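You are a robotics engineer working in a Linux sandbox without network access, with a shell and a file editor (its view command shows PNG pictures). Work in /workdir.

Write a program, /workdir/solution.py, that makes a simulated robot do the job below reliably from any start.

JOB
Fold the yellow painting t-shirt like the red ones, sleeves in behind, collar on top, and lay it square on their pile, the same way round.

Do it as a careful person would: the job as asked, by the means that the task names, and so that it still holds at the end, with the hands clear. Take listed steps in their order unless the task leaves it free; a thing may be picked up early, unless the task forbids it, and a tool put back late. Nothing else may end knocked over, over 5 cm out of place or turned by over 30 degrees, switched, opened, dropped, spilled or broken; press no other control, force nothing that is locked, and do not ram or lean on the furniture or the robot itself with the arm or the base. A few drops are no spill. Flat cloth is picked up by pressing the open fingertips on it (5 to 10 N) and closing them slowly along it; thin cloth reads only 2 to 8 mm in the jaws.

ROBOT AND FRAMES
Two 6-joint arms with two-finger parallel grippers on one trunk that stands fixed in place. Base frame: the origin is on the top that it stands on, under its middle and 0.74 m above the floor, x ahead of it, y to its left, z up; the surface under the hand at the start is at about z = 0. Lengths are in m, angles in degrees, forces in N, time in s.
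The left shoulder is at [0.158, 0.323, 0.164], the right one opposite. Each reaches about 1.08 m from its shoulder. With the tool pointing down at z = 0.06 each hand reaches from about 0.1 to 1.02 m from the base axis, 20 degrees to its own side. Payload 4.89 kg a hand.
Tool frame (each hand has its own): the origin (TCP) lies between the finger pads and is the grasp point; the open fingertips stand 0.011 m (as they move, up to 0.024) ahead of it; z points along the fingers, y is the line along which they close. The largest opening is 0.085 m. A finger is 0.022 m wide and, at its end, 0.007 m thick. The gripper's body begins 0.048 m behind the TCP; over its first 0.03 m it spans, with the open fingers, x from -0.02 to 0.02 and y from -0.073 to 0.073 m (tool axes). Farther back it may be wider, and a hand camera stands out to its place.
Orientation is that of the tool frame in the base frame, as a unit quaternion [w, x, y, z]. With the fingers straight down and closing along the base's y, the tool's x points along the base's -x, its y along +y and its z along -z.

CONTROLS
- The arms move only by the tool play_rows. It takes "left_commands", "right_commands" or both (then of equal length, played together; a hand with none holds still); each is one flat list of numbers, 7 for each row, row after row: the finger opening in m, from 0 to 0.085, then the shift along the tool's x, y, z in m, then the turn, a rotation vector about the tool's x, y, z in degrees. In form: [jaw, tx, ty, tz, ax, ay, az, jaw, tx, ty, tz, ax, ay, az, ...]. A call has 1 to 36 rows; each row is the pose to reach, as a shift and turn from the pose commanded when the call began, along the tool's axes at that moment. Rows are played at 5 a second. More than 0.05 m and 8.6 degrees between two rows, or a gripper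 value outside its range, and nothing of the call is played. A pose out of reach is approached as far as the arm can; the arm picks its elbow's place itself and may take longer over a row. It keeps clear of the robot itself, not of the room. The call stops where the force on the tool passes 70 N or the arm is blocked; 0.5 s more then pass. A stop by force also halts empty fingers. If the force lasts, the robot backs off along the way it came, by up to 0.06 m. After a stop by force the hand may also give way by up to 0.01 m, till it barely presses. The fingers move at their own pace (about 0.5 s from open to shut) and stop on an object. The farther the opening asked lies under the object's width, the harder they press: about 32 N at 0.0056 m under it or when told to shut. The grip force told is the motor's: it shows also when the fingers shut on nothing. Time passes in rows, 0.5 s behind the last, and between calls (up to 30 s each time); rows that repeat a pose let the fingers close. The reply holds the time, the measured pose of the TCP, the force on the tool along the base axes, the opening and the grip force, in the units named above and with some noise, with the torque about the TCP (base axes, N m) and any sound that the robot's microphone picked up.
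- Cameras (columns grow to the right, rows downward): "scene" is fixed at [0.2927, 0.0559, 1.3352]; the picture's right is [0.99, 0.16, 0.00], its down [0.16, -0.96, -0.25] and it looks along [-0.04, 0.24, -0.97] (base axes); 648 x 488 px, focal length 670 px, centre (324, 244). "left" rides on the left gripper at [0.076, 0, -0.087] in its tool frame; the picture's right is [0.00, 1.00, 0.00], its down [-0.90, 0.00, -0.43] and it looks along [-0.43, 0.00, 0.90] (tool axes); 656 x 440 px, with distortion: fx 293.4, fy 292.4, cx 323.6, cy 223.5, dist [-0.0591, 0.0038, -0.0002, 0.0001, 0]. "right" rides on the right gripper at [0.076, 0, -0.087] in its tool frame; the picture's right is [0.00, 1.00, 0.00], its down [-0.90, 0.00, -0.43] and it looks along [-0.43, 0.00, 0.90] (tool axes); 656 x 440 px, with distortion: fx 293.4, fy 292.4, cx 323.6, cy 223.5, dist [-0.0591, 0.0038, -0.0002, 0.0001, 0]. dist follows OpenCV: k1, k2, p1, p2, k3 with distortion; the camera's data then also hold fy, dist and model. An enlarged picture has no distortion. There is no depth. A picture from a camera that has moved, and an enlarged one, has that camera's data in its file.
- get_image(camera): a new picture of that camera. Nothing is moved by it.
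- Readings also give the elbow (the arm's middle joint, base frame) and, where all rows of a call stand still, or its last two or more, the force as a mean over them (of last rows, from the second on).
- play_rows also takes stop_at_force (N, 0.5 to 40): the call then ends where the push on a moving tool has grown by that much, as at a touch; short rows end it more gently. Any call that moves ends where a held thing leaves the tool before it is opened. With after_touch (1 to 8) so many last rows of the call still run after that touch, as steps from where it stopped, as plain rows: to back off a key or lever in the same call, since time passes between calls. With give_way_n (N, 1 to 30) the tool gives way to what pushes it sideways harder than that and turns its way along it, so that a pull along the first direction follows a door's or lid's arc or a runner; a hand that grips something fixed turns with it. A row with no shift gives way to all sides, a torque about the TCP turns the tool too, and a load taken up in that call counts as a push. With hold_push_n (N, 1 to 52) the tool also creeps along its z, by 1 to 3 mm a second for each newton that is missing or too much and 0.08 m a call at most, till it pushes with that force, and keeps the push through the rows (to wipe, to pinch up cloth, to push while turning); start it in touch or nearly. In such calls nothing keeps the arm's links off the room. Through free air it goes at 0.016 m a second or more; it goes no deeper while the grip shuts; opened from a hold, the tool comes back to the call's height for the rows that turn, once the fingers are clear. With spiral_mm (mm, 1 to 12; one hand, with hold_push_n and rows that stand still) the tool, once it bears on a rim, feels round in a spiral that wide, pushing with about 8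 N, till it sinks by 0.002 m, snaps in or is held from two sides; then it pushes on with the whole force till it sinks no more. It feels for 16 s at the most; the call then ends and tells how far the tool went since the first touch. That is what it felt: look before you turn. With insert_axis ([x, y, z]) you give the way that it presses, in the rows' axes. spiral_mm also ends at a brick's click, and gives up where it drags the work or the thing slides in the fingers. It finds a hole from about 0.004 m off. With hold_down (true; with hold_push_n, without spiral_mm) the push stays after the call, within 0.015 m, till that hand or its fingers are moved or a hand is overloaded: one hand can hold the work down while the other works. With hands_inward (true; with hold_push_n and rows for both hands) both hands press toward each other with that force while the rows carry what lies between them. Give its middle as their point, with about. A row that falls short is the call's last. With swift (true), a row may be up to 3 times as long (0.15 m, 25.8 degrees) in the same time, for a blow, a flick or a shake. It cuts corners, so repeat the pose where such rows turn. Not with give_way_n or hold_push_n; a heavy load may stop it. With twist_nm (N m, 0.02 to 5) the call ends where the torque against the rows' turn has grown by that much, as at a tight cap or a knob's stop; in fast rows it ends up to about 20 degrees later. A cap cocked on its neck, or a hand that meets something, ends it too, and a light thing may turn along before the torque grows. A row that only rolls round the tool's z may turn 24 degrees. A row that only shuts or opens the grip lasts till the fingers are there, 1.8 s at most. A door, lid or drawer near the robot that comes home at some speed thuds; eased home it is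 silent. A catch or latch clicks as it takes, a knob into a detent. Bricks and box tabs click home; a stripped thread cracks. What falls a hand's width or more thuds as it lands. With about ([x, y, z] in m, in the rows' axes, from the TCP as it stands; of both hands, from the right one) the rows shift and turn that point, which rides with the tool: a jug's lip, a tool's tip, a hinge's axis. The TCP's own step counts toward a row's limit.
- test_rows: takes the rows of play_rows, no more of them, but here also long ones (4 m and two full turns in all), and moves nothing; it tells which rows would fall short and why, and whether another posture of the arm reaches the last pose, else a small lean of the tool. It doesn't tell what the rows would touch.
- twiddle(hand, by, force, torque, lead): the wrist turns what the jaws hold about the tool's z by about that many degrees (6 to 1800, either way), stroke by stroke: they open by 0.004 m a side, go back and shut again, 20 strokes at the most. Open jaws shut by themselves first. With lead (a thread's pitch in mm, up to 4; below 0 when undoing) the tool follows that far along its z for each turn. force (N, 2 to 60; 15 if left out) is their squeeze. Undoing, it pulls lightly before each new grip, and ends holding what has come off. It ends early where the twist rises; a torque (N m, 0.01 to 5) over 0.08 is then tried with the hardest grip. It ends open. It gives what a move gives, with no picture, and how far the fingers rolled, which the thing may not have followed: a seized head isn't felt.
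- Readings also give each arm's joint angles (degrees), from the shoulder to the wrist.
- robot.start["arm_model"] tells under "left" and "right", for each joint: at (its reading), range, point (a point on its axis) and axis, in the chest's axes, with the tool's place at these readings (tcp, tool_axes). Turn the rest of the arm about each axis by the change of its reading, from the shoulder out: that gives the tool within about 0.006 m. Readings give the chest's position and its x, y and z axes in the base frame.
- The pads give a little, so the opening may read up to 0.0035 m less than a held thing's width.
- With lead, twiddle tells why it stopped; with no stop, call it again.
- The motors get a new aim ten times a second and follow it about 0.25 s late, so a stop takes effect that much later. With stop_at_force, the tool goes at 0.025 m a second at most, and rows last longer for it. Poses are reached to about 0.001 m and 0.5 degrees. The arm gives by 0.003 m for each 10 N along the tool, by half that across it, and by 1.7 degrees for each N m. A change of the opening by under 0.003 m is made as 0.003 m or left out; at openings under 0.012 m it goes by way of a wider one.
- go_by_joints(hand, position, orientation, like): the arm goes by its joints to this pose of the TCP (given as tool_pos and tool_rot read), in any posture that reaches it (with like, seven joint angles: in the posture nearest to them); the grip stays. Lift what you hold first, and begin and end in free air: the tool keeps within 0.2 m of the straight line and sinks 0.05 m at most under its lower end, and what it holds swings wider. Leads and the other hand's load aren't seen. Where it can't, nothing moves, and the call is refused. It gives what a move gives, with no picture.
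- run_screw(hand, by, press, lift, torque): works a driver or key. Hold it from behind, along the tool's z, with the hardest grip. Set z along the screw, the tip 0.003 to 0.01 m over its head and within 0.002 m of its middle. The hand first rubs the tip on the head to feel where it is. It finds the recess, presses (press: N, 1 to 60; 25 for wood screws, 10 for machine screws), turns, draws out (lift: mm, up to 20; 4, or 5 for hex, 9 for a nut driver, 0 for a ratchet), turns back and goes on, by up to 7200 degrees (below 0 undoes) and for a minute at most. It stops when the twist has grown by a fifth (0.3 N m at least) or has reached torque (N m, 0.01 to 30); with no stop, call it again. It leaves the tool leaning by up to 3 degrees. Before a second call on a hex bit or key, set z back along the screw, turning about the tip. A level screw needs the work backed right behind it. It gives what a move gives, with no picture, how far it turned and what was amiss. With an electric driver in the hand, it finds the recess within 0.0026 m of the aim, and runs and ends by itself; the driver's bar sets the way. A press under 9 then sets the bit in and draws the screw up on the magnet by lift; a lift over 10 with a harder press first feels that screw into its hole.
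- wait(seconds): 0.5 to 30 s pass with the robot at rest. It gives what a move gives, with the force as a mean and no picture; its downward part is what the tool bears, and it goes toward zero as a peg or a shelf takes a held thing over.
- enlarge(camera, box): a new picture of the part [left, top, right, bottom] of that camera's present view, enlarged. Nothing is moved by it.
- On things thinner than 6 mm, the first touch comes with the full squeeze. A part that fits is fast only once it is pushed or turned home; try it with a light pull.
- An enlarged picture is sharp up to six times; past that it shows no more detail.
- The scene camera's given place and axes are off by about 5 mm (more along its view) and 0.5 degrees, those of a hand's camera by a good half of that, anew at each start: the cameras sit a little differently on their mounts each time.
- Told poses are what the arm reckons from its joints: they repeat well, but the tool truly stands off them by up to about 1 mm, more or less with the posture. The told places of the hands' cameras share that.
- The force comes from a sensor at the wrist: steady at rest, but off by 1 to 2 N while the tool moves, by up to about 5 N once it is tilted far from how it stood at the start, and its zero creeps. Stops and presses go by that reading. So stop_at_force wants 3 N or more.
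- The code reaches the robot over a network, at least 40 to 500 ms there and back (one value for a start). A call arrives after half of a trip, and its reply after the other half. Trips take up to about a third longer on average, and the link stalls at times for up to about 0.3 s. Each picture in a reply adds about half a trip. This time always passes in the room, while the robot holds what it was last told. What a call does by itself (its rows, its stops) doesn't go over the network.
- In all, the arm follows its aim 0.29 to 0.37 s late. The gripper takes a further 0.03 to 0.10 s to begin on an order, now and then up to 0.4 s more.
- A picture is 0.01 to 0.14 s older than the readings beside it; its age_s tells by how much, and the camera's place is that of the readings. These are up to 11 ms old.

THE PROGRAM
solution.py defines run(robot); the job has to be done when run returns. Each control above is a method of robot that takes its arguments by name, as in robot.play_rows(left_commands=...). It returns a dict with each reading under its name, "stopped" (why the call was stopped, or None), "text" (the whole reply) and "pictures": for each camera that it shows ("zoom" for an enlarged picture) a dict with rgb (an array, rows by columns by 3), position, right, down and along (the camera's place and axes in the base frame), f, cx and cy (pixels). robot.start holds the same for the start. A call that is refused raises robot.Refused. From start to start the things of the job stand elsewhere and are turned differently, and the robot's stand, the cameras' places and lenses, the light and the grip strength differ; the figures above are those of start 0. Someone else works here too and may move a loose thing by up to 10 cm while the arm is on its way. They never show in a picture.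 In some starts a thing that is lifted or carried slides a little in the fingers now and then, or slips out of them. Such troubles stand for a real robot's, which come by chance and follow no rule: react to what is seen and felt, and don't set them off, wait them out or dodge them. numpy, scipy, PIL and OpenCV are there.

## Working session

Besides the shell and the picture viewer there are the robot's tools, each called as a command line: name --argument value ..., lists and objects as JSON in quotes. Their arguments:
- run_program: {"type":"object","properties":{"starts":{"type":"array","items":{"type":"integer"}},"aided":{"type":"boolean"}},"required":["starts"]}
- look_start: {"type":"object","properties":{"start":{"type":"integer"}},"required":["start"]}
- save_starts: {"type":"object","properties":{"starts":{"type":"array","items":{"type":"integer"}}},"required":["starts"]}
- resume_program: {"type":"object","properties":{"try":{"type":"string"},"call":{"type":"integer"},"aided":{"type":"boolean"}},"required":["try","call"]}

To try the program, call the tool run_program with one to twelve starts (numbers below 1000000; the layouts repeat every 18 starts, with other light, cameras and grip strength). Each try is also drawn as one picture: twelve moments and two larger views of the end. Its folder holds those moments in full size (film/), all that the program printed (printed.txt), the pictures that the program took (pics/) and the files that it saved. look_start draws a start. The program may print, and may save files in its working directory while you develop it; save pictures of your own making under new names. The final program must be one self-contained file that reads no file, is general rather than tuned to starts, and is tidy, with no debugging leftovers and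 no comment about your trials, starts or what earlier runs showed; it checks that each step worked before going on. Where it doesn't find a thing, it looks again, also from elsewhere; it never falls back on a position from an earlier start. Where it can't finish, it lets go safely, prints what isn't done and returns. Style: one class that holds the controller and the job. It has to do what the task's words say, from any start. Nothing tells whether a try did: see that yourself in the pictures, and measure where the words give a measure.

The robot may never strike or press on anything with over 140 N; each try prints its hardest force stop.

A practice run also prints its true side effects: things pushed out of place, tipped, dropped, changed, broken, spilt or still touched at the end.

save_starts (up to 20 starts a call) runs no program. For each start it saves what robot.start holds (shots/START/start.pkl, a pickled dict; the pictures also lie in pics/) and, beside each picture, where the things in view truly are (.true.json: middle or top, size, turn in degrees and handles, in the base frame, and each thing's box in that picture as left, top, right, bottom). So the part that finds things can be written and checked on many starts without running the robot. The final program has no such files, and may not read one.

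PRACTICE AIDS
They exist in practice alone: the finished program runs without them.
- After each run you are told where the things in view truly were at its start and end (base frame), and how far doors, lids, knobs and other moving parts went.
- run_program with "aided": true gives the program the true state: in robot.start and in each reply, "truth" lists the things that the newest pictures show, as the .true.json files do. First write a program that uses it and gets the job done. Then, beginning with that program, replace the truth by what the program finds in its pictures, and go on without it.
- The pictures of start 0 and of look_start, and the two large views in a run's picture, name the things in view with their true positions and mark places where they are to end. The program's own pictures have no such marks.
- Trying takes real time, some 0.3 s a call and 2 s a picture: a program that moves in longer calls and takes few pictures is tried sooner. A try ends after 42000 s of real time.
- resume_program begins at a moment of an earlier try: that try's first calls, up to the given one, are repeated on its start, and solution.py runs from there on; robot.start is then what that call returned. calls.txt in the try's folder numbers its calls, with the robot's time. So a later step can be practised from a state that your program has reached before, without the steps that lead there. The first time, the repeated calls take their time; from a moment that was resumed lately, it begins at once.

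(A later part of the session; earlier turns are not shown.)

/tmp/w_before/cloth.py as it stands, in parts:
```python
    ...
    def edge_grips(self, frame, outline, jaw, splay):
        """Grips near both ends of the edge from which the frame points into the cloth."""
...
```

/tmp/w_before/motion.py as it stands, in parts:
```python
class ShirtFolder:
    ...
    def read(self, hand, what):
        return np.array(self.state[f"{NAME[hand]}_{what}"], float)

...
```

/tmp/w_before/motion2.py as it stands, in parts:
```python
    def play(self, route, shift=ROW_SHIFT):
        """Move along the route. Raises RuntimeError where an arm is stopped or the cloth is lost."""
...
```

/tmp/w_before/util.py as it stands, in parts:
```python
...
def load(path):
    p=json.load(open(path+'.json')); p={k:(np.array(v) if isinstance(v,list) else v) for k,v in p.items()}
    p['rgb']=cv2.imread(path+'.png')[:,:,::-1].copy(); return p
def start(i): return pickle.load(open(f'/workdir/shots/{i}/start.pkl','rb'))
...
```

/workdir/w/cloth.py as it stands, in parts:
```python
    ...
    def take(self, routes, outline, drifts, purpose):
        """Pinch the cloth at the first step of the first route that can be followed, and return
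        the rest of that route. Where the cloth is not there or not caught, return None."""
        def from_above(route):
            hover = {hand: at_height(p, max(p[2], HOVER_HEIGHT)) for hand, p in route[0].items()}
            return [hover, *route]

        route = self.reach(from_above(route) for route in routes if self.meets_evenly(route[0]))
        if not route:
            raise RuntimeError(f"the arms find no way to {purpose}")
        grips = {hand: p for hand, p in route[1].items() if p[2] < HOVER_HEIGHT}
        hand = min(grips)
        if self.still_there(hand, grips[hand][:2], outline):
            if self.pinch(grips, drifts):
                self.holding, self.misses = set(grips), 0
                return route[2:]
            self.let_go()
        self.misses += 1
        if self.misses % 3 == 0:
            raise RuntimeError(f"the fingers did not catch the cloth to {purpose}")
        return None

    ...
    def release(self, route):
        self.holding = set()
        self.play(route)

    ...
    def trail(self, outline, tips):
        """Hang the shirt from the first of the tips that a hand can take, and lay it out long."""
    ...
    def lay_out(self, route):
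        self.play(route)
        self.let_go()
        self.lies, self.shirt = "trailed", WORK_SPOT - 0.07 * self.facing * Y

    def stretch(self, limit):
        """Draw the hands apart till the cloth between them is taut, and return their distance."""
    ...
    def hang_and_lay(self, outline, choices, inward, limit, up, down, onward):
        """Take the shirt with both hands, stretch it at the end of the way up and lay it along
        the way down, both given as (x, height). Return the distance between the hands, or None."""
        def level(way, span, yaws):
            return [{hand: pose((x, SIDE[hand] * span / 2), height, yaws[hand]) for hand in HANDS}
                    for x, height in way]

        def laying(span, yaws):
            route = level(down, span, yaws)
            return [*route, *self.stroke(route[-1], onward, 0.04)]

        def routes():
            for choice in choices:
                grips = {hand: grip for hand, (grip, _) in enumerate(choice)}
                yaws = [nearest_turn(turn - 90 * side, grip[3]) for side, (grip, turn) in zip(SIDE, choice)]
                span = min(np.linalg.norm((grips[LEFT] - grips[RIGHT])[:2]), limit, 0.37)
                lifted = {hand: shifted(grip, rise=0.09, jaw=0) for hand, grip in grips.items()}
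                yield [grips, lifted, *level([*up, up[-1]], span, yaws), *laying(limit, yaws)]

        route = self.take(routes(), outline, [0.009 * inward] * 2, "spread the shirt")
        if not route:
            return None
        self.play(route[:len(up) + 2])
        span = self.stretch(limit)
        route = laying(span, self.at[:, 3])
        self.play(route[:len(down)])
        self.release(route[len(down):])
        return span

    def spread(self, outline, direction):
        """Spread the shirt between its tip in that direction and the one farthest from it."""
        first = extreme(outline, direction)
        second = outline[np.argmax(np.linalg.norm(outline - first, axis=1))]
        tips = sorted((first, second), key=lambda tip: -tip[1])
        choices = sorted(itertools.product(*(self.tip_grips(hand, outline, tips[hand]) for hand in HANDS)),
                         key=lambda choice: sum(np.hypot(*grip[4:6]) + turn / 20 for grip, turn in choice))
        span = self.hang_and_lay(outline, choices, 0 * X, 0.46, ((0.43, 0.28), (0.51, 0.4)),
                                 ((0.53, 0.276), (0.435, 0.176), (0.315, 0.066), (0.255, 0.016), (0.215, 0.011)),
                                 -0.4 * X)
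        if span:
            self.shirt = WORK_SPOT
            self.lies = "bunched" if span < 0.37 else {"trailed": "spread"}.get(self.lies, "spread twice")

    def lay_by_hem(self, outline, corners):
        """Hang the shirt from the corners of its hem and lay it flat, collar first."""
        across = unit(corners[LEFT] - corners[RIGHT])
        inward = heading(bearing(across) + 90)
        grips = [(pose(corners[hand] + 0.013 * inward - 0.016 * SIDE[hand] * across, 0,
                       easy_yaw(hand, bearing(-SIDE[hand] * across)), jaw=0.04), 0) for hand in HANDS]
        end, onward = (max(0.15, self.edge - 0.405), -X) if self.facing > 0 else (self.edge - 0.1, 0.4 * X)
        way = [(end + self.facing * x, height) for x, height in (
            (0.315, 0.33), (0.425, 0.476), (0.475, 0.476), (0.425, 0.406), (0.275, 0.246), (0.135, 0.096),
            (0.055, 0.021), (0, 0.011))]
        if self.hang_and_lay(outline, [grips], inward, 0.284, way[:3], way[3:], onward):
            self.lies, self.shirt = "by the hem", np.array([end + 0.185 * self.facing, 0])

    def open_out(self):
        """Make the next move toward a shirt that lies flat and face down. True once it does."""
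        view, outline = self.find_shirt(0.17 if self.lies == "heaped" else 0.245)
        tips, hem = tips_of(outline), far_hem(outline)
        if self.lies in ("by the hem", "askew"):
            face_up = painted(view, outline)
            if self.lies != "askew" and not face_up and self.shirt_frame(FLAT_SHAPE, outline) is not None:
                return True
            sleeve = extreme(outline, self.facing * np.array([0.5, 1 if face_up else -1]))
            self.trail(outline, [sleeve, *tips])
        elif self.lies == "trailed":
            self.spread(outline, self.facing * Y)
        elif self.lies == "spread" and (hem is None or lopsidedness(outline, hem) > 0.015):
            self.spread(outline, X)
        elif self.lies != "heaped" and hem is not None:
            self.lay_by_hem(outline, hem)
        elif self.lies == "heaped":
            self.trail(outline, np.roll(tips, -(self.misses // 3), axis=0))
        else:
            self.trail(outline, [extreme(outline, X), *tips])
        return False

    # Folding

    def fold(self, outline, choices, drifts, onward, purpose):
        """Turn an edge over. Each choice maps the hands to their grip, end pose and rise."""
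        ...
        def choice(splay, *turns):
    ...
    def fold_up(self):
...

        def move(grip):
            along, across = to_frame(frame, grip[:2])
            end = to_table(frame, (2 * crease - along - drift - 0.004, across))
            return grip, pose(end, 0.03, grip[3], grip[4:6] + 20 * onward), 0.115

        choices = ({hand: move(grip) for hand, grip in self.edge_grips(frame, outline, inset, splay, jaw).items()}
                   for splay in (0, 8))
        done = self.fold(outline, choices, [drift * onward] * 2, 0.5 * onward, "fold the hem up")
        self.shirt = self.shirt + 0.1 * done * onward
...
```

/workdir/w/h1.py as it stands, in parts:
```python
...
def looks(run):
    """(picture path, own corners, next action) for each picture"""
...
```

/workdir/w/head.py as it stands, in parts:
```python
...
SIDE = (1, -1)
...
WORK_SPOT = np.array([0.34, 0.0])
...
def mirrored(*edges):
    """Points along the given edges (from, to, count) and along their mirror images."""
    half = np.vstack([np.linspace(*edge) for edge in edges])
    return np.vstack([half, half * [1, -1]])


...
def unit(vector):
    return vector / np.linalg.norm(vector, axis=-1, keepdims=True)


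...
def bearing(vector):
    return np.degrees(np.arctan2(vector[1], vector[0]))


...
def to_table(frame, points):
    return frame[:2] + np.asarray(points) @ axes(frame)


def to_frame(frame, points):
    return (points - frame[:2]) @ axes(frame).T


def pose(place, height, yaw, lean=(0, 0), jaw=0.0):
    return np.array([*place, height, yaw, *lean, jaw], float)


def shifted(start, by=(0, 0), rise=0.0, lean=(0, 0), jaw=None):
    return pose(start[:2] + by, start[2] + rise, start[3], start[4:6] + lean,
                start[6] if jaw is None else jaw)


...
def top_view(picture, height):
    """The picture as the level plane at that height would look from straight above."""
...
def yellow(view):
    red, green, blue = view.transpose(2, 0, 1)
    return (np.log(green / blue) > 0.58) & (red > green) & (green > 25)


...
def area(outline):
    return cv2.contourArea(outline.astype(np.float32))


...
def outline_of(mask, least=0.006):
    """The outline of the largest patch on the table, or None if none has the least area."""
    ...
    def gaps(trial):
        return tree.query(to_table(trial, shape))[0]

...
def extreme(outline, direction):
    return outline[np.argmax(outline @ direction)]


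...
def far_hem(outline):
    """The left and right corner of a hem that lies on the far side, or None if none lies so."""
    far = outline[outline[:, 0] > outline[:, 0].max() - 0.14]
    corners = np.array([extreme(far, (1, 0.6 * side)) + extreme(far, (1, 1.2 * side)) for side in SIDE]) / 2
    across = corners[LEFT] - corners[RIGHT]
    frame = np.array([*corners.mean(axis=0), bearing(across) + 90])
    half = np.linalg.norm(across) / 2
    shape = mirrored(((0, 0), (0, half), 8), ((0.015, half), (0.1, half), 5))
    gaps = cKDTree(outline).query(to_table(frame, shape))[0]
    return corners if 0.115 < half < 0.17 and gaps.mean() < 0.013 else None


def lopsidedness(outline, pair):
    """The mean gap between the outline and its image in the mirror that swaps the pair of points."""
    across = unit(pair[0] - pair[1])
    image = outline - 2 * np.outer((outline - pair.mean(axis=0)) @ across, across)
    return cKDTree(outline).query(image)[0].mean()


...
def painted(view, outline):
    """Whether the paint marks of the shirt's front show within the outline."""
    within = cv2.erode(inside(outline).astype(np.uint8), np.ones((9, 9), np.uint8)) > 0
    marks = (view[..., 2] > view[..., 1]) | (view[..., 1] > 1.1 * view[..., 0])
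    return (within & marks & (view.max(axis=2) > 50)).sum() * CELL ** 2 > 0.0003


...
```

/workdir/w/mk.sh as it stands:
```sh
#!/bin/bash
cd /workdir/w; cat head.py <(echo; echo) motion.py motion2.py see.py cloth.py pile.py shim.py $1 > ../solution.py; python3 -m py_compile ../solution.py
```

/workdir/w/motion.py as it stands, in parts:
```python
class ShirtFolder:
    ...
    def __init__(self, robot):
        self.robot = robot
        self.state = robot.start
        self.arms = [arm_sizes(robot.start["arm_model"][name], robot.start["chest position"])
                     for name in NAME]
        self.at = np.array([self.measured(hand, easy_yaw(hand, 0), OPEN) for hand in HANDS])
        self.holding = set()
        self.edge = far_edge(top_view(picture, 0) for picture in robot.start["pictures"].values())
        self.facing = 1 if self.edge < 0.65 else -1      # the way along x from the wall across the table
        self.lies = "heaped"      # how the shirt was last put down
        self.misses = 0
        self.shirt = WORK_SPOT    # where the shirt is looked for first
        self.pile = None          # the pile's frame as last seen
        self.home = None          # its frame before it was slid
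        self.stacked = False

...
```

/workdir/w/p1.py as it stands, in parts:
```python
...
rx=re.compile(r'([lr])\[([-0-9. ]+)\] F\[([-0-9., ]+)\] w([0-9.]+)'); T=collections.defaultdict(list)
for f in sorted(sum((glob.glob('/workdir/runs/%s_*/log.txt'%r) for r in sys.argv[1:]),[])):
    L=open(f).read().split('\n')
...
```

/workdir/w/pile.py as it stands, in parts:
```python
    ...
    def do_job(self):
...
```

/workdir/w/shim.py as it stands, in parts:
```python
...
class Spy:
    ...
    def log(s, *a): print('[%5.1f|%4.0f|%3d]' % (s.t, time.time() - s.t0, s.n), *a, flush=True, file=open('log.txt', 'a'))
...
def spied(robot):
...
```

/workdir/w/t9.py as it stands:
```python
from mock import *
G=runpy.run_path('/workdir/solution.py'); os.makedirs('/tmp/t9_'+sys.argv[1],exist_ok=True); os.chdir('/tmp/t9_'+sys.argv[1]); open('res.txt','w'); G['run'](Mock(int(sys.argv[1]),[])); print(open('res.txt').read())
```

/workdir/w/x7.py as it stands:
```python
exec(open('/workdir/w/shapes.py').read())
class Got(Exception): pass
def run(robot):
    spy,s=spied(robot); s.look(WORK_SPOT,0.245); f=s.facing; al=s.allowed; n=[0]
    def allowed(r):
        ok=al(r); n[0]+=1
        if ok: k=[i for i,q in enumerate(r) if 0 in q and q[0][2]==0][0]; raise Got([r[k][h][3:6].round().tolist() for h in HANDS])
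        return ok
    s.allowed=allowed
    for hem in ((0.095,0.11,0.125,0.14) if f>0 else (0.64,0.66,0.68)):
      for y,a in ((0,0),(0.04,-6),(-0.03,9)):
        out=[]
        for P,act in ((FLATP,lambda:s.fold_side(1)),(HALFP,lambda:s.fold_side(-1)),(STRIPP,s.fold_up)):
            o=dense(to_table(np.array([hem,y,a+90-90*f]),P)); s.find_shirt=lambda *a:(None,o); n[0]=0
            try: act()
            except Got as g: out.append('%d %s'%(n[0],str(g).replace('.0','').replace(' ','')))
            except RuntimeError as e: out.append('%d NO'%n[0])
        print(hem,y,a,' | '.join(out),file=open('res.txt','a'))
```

```bash
cd /workdir/runs; for r in 029_start127 029_start126; do grep -E " (own|corners|red0|red1) " $r/log.txt | tail -6 | cut -c1-260; done; python3 - <<'E'
import json,glob
p=glob.glob('/workdir/shots/1/**/*scene.true.json',recursive=True)[0]
T=json.load(open(p))
T=T if isinstance(T,list) else T.get('things',T)
for t in T:
    if 'shirt' in t['name']: print(t)
E
```

```text
[232.4|1501|112]     own [[0.195, 0.495, 0.102], [0.258, 0.636, 0.137], [0.203, 0.553, 0.123], [0.251, 0.587, 0.166]] neck [0.193, 0.56, 0.071] open 0.11 top 0.294
[232.4|1501|112]     corners [[0.313, 0.588, 0.126], [0.237, 0.649, 0.092], [0.15, 0.504, 0.105], [0.207, 0.456, 0.109]]
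[232.4|1509|113]     own [[0.196, 0.495, 0.102], [0.258, 0.636, 0.137], [0.204, 0.553, 0.123], [0.251, 0.587, 0.166]] neck [0.194, 0.56, 0.071] open 0.11 top 0.294
[232.4|1509|113]     corners [[0.314, 0.588, 0.126], [0.238, 0.649, 0.092], [0.15, 0.503, 0.105], [0.207, 0.456, 0.109]]
[245.0|1626|118]     own [[0.228, 0.459, 0.047], [0.348, 0.598, 0.053], [0.265, 0.52, 0.06], [0.333, 0.534, 0.053]] neck [0.222, 0.548, 0.043] open 0.31 top 0.078
[245.0|1626|118]     corners [[0.461, 0.509, 0.06], [0.272, 0.624, 0.041], [0.187, 0.483, 0.053], [0.375, 0.366, 0.059]]
[228.7|1572|127]     own [[0.208, 0.362, 0.116], [0.223, 0.484, 0.095], [0.203, 0.383, 0.134], [0.225, 0.442, 0.172]] neck [0.183, 0.384, 0.081] open 0.1 top 0.305
[228.7|1572|127]     corners [[0.228, 0.3, 0.122], [0.248, 0.488, 0.113], [0.168, 0.476, 0.121], [0.175, 0.321, 0.099]]
[228.7|1574|128]     own [[0.209, 0.361, 0.116], [0.226, 0.482, 0.095], [0.204, 0.383, 0.134], [0.226, 0.442, 0.172]] neck [0.184, 0.384, 0.081] open 0.1 top 0.305
[228.7|1574|128]     corners [[0.25, 0.488, 0.113], [0.174, 0.48, 0.155], [0.176, 0.321, 0.099], [0.228, 0.3, 0.122]]
[238.9|1701|133]     own [[0.256, 0.346, 0.053], [0.262, 0.515, 0.04], [0.261, 0.389, 0.053], [0.32, 0.429, 0.056]] neck [0.21, 0.378, 0.043] open 0.3 top 0.078
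[238.9|1701|133]     corners [[0.425, 0.312, 0.069], [0.432, 0.474, 0.066], [0.228, 0.48, 0.048], [0.218, 0.308, 0.046]]
{'name': 'painting t-shirt', 'centre': [0.223, 0.215, 0.026], 'corners': [[0.308, 0.268, 0.031], [0.16, 0.333, 0.007], [0.156, 0.122, 0.008], [0.317, 0.145, 0.005]], 'top_z': 0.073, 'own_corners': [[0.209, 0.227, 0.001], [0.222, 0.161, 0.001], [0.231, 0.12, 0.005], [0.185, 0.306, 0.001]], 'lies_open': 0.24, 'neck': [0.186, 0.106, 0.001], 'box': [251, 264, 372, 362]}
{'name': 'folded red t-shirt', 'centre': [0.325, 0.494, 0.031], 'size': [0.189, 0.229, 0.021], 'yaw': 61.0, 'tilt': 0, 'foot_top_z': [0.021, 0.042], 'box': [120, 179, 243, 297]}
{'name': 'folded red t-shirt', 'centre': [0.316, 0.491, 0.01], 'size': [0.189, 0.229, 0.021], 'yaw': 58.0, 'tilt': 0, 'foot_top_z': [-0.002, 0.022], 'box': [129, 229, 246, 303]}
```

```bash
cd /workdir/w; python3 - <<'E'
s=open('cloth.py').read()
def rep(a,b):
    global s
    assert s.count(a)==1,a
    s=s.replace(a,b)
rep('''        span = self.hang_and_lay(outline, choices, 0 * X, 0.46, ((0.43, 0.28), (0.51, 0.4)),
                                 ((0.53, 0.276), (0.435, 0.176), (0.315, 0.066), (0.255, 0.016), (0.215, 0.011)),
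                                 -0.4 * X)
        if span:
            self.shirt = WORK_SPOT
            self.lies = "bunched" if span < 0.37 else {"trailed": "spread"}.get(self.lies, "spread twice")
''','''        end = min(0.235, self.edge - 0.305)
        way = [(end + x, height) for x, height in (
            (0.215, 0.28), (0.295, 0.4), (0.315, 0.276), (0.22, 0.176), (0.1, 0.066), (0.04, 0.016), (0, 0.011))]
        if self.hang_and_lay(outline, choices, 0 * X, 0.46, way[:2], way[2:], -0.4 * X):
            self.lies, self.shirt = "spread", WORK_SPOT
            self.spreads += 1
''')
rep('''        self.lies, self.shirt = "trailed", WORK_SPOT - 0.07 * self.facing * Y
''','''        self.lies, self.shirt, self.spreads = "trailed", WORK_SPOT - 0.07 * self.facing * Y, 0
''')
rep('''        the way down, both given as (x, height). Return the distance between the hands, or None."""''','''        the way down, both given as (x, height). True if the hands caught it."""''')
rep('''        if not route:
            return None
        self.play(route[:len(up) + 2])
        span = self.stretch(limit)
        route = laying(span, self.at[:, 3])
        self.play(route[:len(down)])
        self.release(route[len(down):])
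        return span
''','''        if not route:
            return False
        self.play(route[:len(up) + 2])
        route = laying(self.stretch(limit), self.at[:, 3])
        self.play(route[:len(down)])
        self.release(route[len(down):])
        return True
''')
rep('max(0.15, self.edge - 0.405)','max(0.17, self.edge - 0.39)')
rep('''        elif self.lies == "trailed":
            self.spread(outline, self.facing * Y)
        elif self.lies == "spread" and (hem is None or lopsidedness(outline, hem) > 0.015):
            self.spread(outline, X)
        elif self.lies != "heaped" and hem is not None:
            self.lay_by_hem(outline, hem)
        elif self.lies == "heaped":
            self.trail(outline, np.roll(tips, -(self.misses // 3), axis=0))
''','''        elif self.lies == "heaped":
            self.trail(outline, np.roll(tips, -(self.misses // 3), axis=0))
        elif self.lies == "trailed":
            self.spread(outline, self.facing * Y)
        elif hem is not None:
            self.lay_by_hem(outline, hem)
        elif area(outline) > 0.06 and self.spreads < 4:
            self.spread(outline, X)
''')
rep('''        def move(grip):
            along, across = to_frame(frame, grip[:2])
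            end = to_table(frame, (2 * crease - along - drift - 0.004, across))
            return grip, pose(end, 0.03, grip[3], grip[4:6] + 20 * onward), 0.115

        choices = ({hand: move(grip) for hand, grip in self.edge_grips(frame, outline, inset, splay, jaw).items()}
                   for splay in (0, 8))
''','''        def choice(pitch, splay, lean):
            result = {}
            for hand, grip in self.edge_grips(frame, outline, inset, splay, jaw).items():
                along, across = to_frame(frame, grip[:2])
                end = to_table(frame, (2 * crease - along - drift - 0.004, across))
                result[hand] = (shifted(grip, lean=pitch * onward), pose(end, 0.03, grip[3], grip[4:6] + lean * onward), 0.115)
            return result

        choices = itertools.starmap(choice, itertools.product((0, 5), (0, 8), (20, 5)))
''')
open('cloth.py','w').write(s)
s=open('head.py').read()
rep('''    return corners if 0.115 < half < 0.17 and gaps.mean() < 0.013 else None


def lopsidedness(outline, pair):
    """The mean gap between the outline and its image in the mirror that swaps the pair of points."""
    across = unit(pair[0] - pair[1])
    image = outline - 2 * np.outer((outline - pair.mean(axis=0)) @ across, across)
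    return cKDTree(outline).query(image)[0].mean()
''','''    return corners if 0.122 < half < 0.17 and gap < 0.018 and lopsided < 0.03 else None
''')
rep('''    gaps = cKDTree(outline).query(to_table(frame, shape))[0]
''','''    gap, lopsided = (cKDTree(outline).query(to_table(frame, points))[0].mean()
                     for points in (shape, to_frame(frame, outline) * [1, -1]))
''')
open('head.py','w').write(s)
s=open('motion.py').read()
rep('''        self.misses = 0
''','''        self.spreads = 0          # since it was last trailed
        self.misses = 0           # since it was last caught
''')
open('motion.py','w').write(s)
E
cat > x5.py <<'E'
class Stop(Exception): pass
import os
def run(robot):
    spy,s=spied(robot); spy.log('cwd',os.getcwd())
    key=int(round(abs(robot.start['pictures']['scene']['position'][0])*1e4))
    s.variant=[(0.014,0.047,0.012),(0.022,0.054,0.018)][key%2]; spy.log('>> variant',s.variant)
    def stop(): raise Stop
    s.put_down=stop; oo=s.open_out; n=[0]
    def open_out():
        n[0]+=1
        if n[0]>7: raise Stop
        return oo()
    s.open_out=open_out
    try: s.do_job()
    except Stop: print('stopped at first mishap')
E
./mk.sh x7.py; python3 t9.py 3 | awk -F'|' '{print substr($1,1,16), $3}'; ./mk.sh x5.py; cat > g6.py <<'E'
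from h1 import *
for run in sorted(sum((glob.glob('/workdir/runs/%s_*'%r) for r in sys.argv[1:]),[])):
    for p,own,nxt in looks(run):
        if not re.search(r'>> (spread spread|trail spread|trail bunched|lay_by_hem)',nxt): continue
        v=top_view(load(p),0.006); o=outline_of(yellow(v))
        far = o[o[:, 0] > o[:, 0].max() - 0.14]
        c = np.array([extreme(far, (1, 0.6 * side)) + extreme(far, (1, 1.2 * side)) for side in SIDE]) / 2
        ac=c[0]-c[1]; fr=np.array([*c.mean(axis=0), bearing(ac) + 90]); half=np.linalg.norm(ac)/2
        g,l=(cKDTree(o).query(to_table(fr,q))[0].mean() for q in (mirrored(((0, 0), (0, half), 8), ((0.015, half), (0.1, half), 5)),to_frame(fr,o)*[1,-1]))
        print(p[14:].replace('/pics','').replace('start',''),nxt[3:22].ljust(19),'area %.3f half %.3f gap %.4f lop %.3f ang %d xmax %.3f paint %d'%(area(o),half,g,l,bearing(ac)-90,o[:,0].max(),painted(v,o)),far_hem(o) is not None)
E
python3 g6.py 029
```

```text
0.64 0 0 1 [[-18  1 [[-90,0,0],[90,-0,0]]
0.64 0.04 -6 1 [  1 [[-96,0,0],[84,-0,0]]
0.64 -0.03 9 1 [  1 [[-81,-0,0],[99,0,-0]]
0.66 0 0 1 [[-18  1 [[-90,0,0],[90,-0,0]]
0.66 0.04 -6 1 [  1 [[-96,0,0],[84,-0,0]]
0.66 -0.03 9 1 [  1 [[-81,-0,0],[99,0,-0]]
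0.68 0 0 1 [[-18  1 [[-90,0,0],[90,-0,0]]
0.68 0.04 -6 1 [  1 [[-96,0,0],[84,-0,0]]
0.68 -0.03 9 1 [  1 [[-81,-5,-1],[99,-5,-1]]
 
029_126/043_left spread spread       area 0.093 half 0.115 gap 0.0101 lop 0.047 ang -13 xmax 0.508 paint 0 False
029_126/064_left lay_by_hem spread t area 0.098 half 0.150 gap 0.0077 lop 0.010 ang 0 xmax 0.492 paint 0 True
029_127/043_left spread spread       area 0.093 half 0.112 gap 0.0097 lop 0.048 ang -12 xmax 0.512 paint 0 False
029_127/064_left lay_by_hem spread t area 0.093 half 0.139 gap 0.0061 lop 0.022 ang -11 xmax 0.504 paint 0 True
029_131/044_left spread spread       area 0.089 half 0.114 gap 0.0095 lop 0.045 ang -12 xmax 0.506 paint 0 False
029_131/064_left lay_by_hem spread t area 0.095 half 0.141 gap 0.0113 lop 0.016 ang -2 xmax 0.484 paint 0 True
029_134/045_left spread spread       area 0.047 half 0.169 gap 0.0281 lop 0.026 ang -12 xmax 0.342 paint 0 False
029_134/049_left spread spread       area 0.047 half 0.170 gap 0.0327 lop 0.012 ang -3 xmax 0.342 paint 0 False
029_134/066_left trail bunched       area 0.040 half 0.050 gap 0.0090 lop 0.108 ang -19 xmax 0.412 paint 0 False
029_134/101_left spread spread       area 0.094 half 0.110 gap 0.0159 lop 0.027 ang 4 xmax 0.494 paint 1 False
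029_134/128_left trail spread twice  area 0.100 half 0.154 gap 0.0144 lop 0.023 ang -4 xmax 0.504 paint 0 True
029_134/162_left spread spread       area 0.111 half 0.126 gap 0.0272 lop 0.022 ang -3 xmax 0.512 paint 0 False
029_134/180_left trail spread twice  area 0.086 half 0.101 gap 0.0159 lop 0.041 ang 14 xmax 0.488 paint 0 False
029_134/212_left spread spread       area 0.091 half 0.111 gap 0.0104 lop 0.061 ang -19 xmax 0.502 paint 1 False
029_134/229_left lay_by_hem spread t area 0.100 half 0.142 gap 0.0088 lop 0.011 ang -6 xmax 0.498 paint 0 True
029_134/275_left spread spread       area 0.102 half 0.142 gap 0.0069 lop 0.019 ang 4 xmax 0.490 paint 1 True
029_134/293_left trail spread twice  area 0.077 half 0.114 gap 0.0118 lop 0.067 ang 26 xmax 0.496 paint 0 False
029_135/042_left spread spread       area 0.084 half 0.102 gap 0.0128 lop 0.054 ang -15 xmax 0.508 paint 0 False
029_135/062_left lay_by_hem spread t area 0.098 half 0.143 gap 0.0127 lop 0.019 ang 0 xmax 0.498 paint 0 True
```

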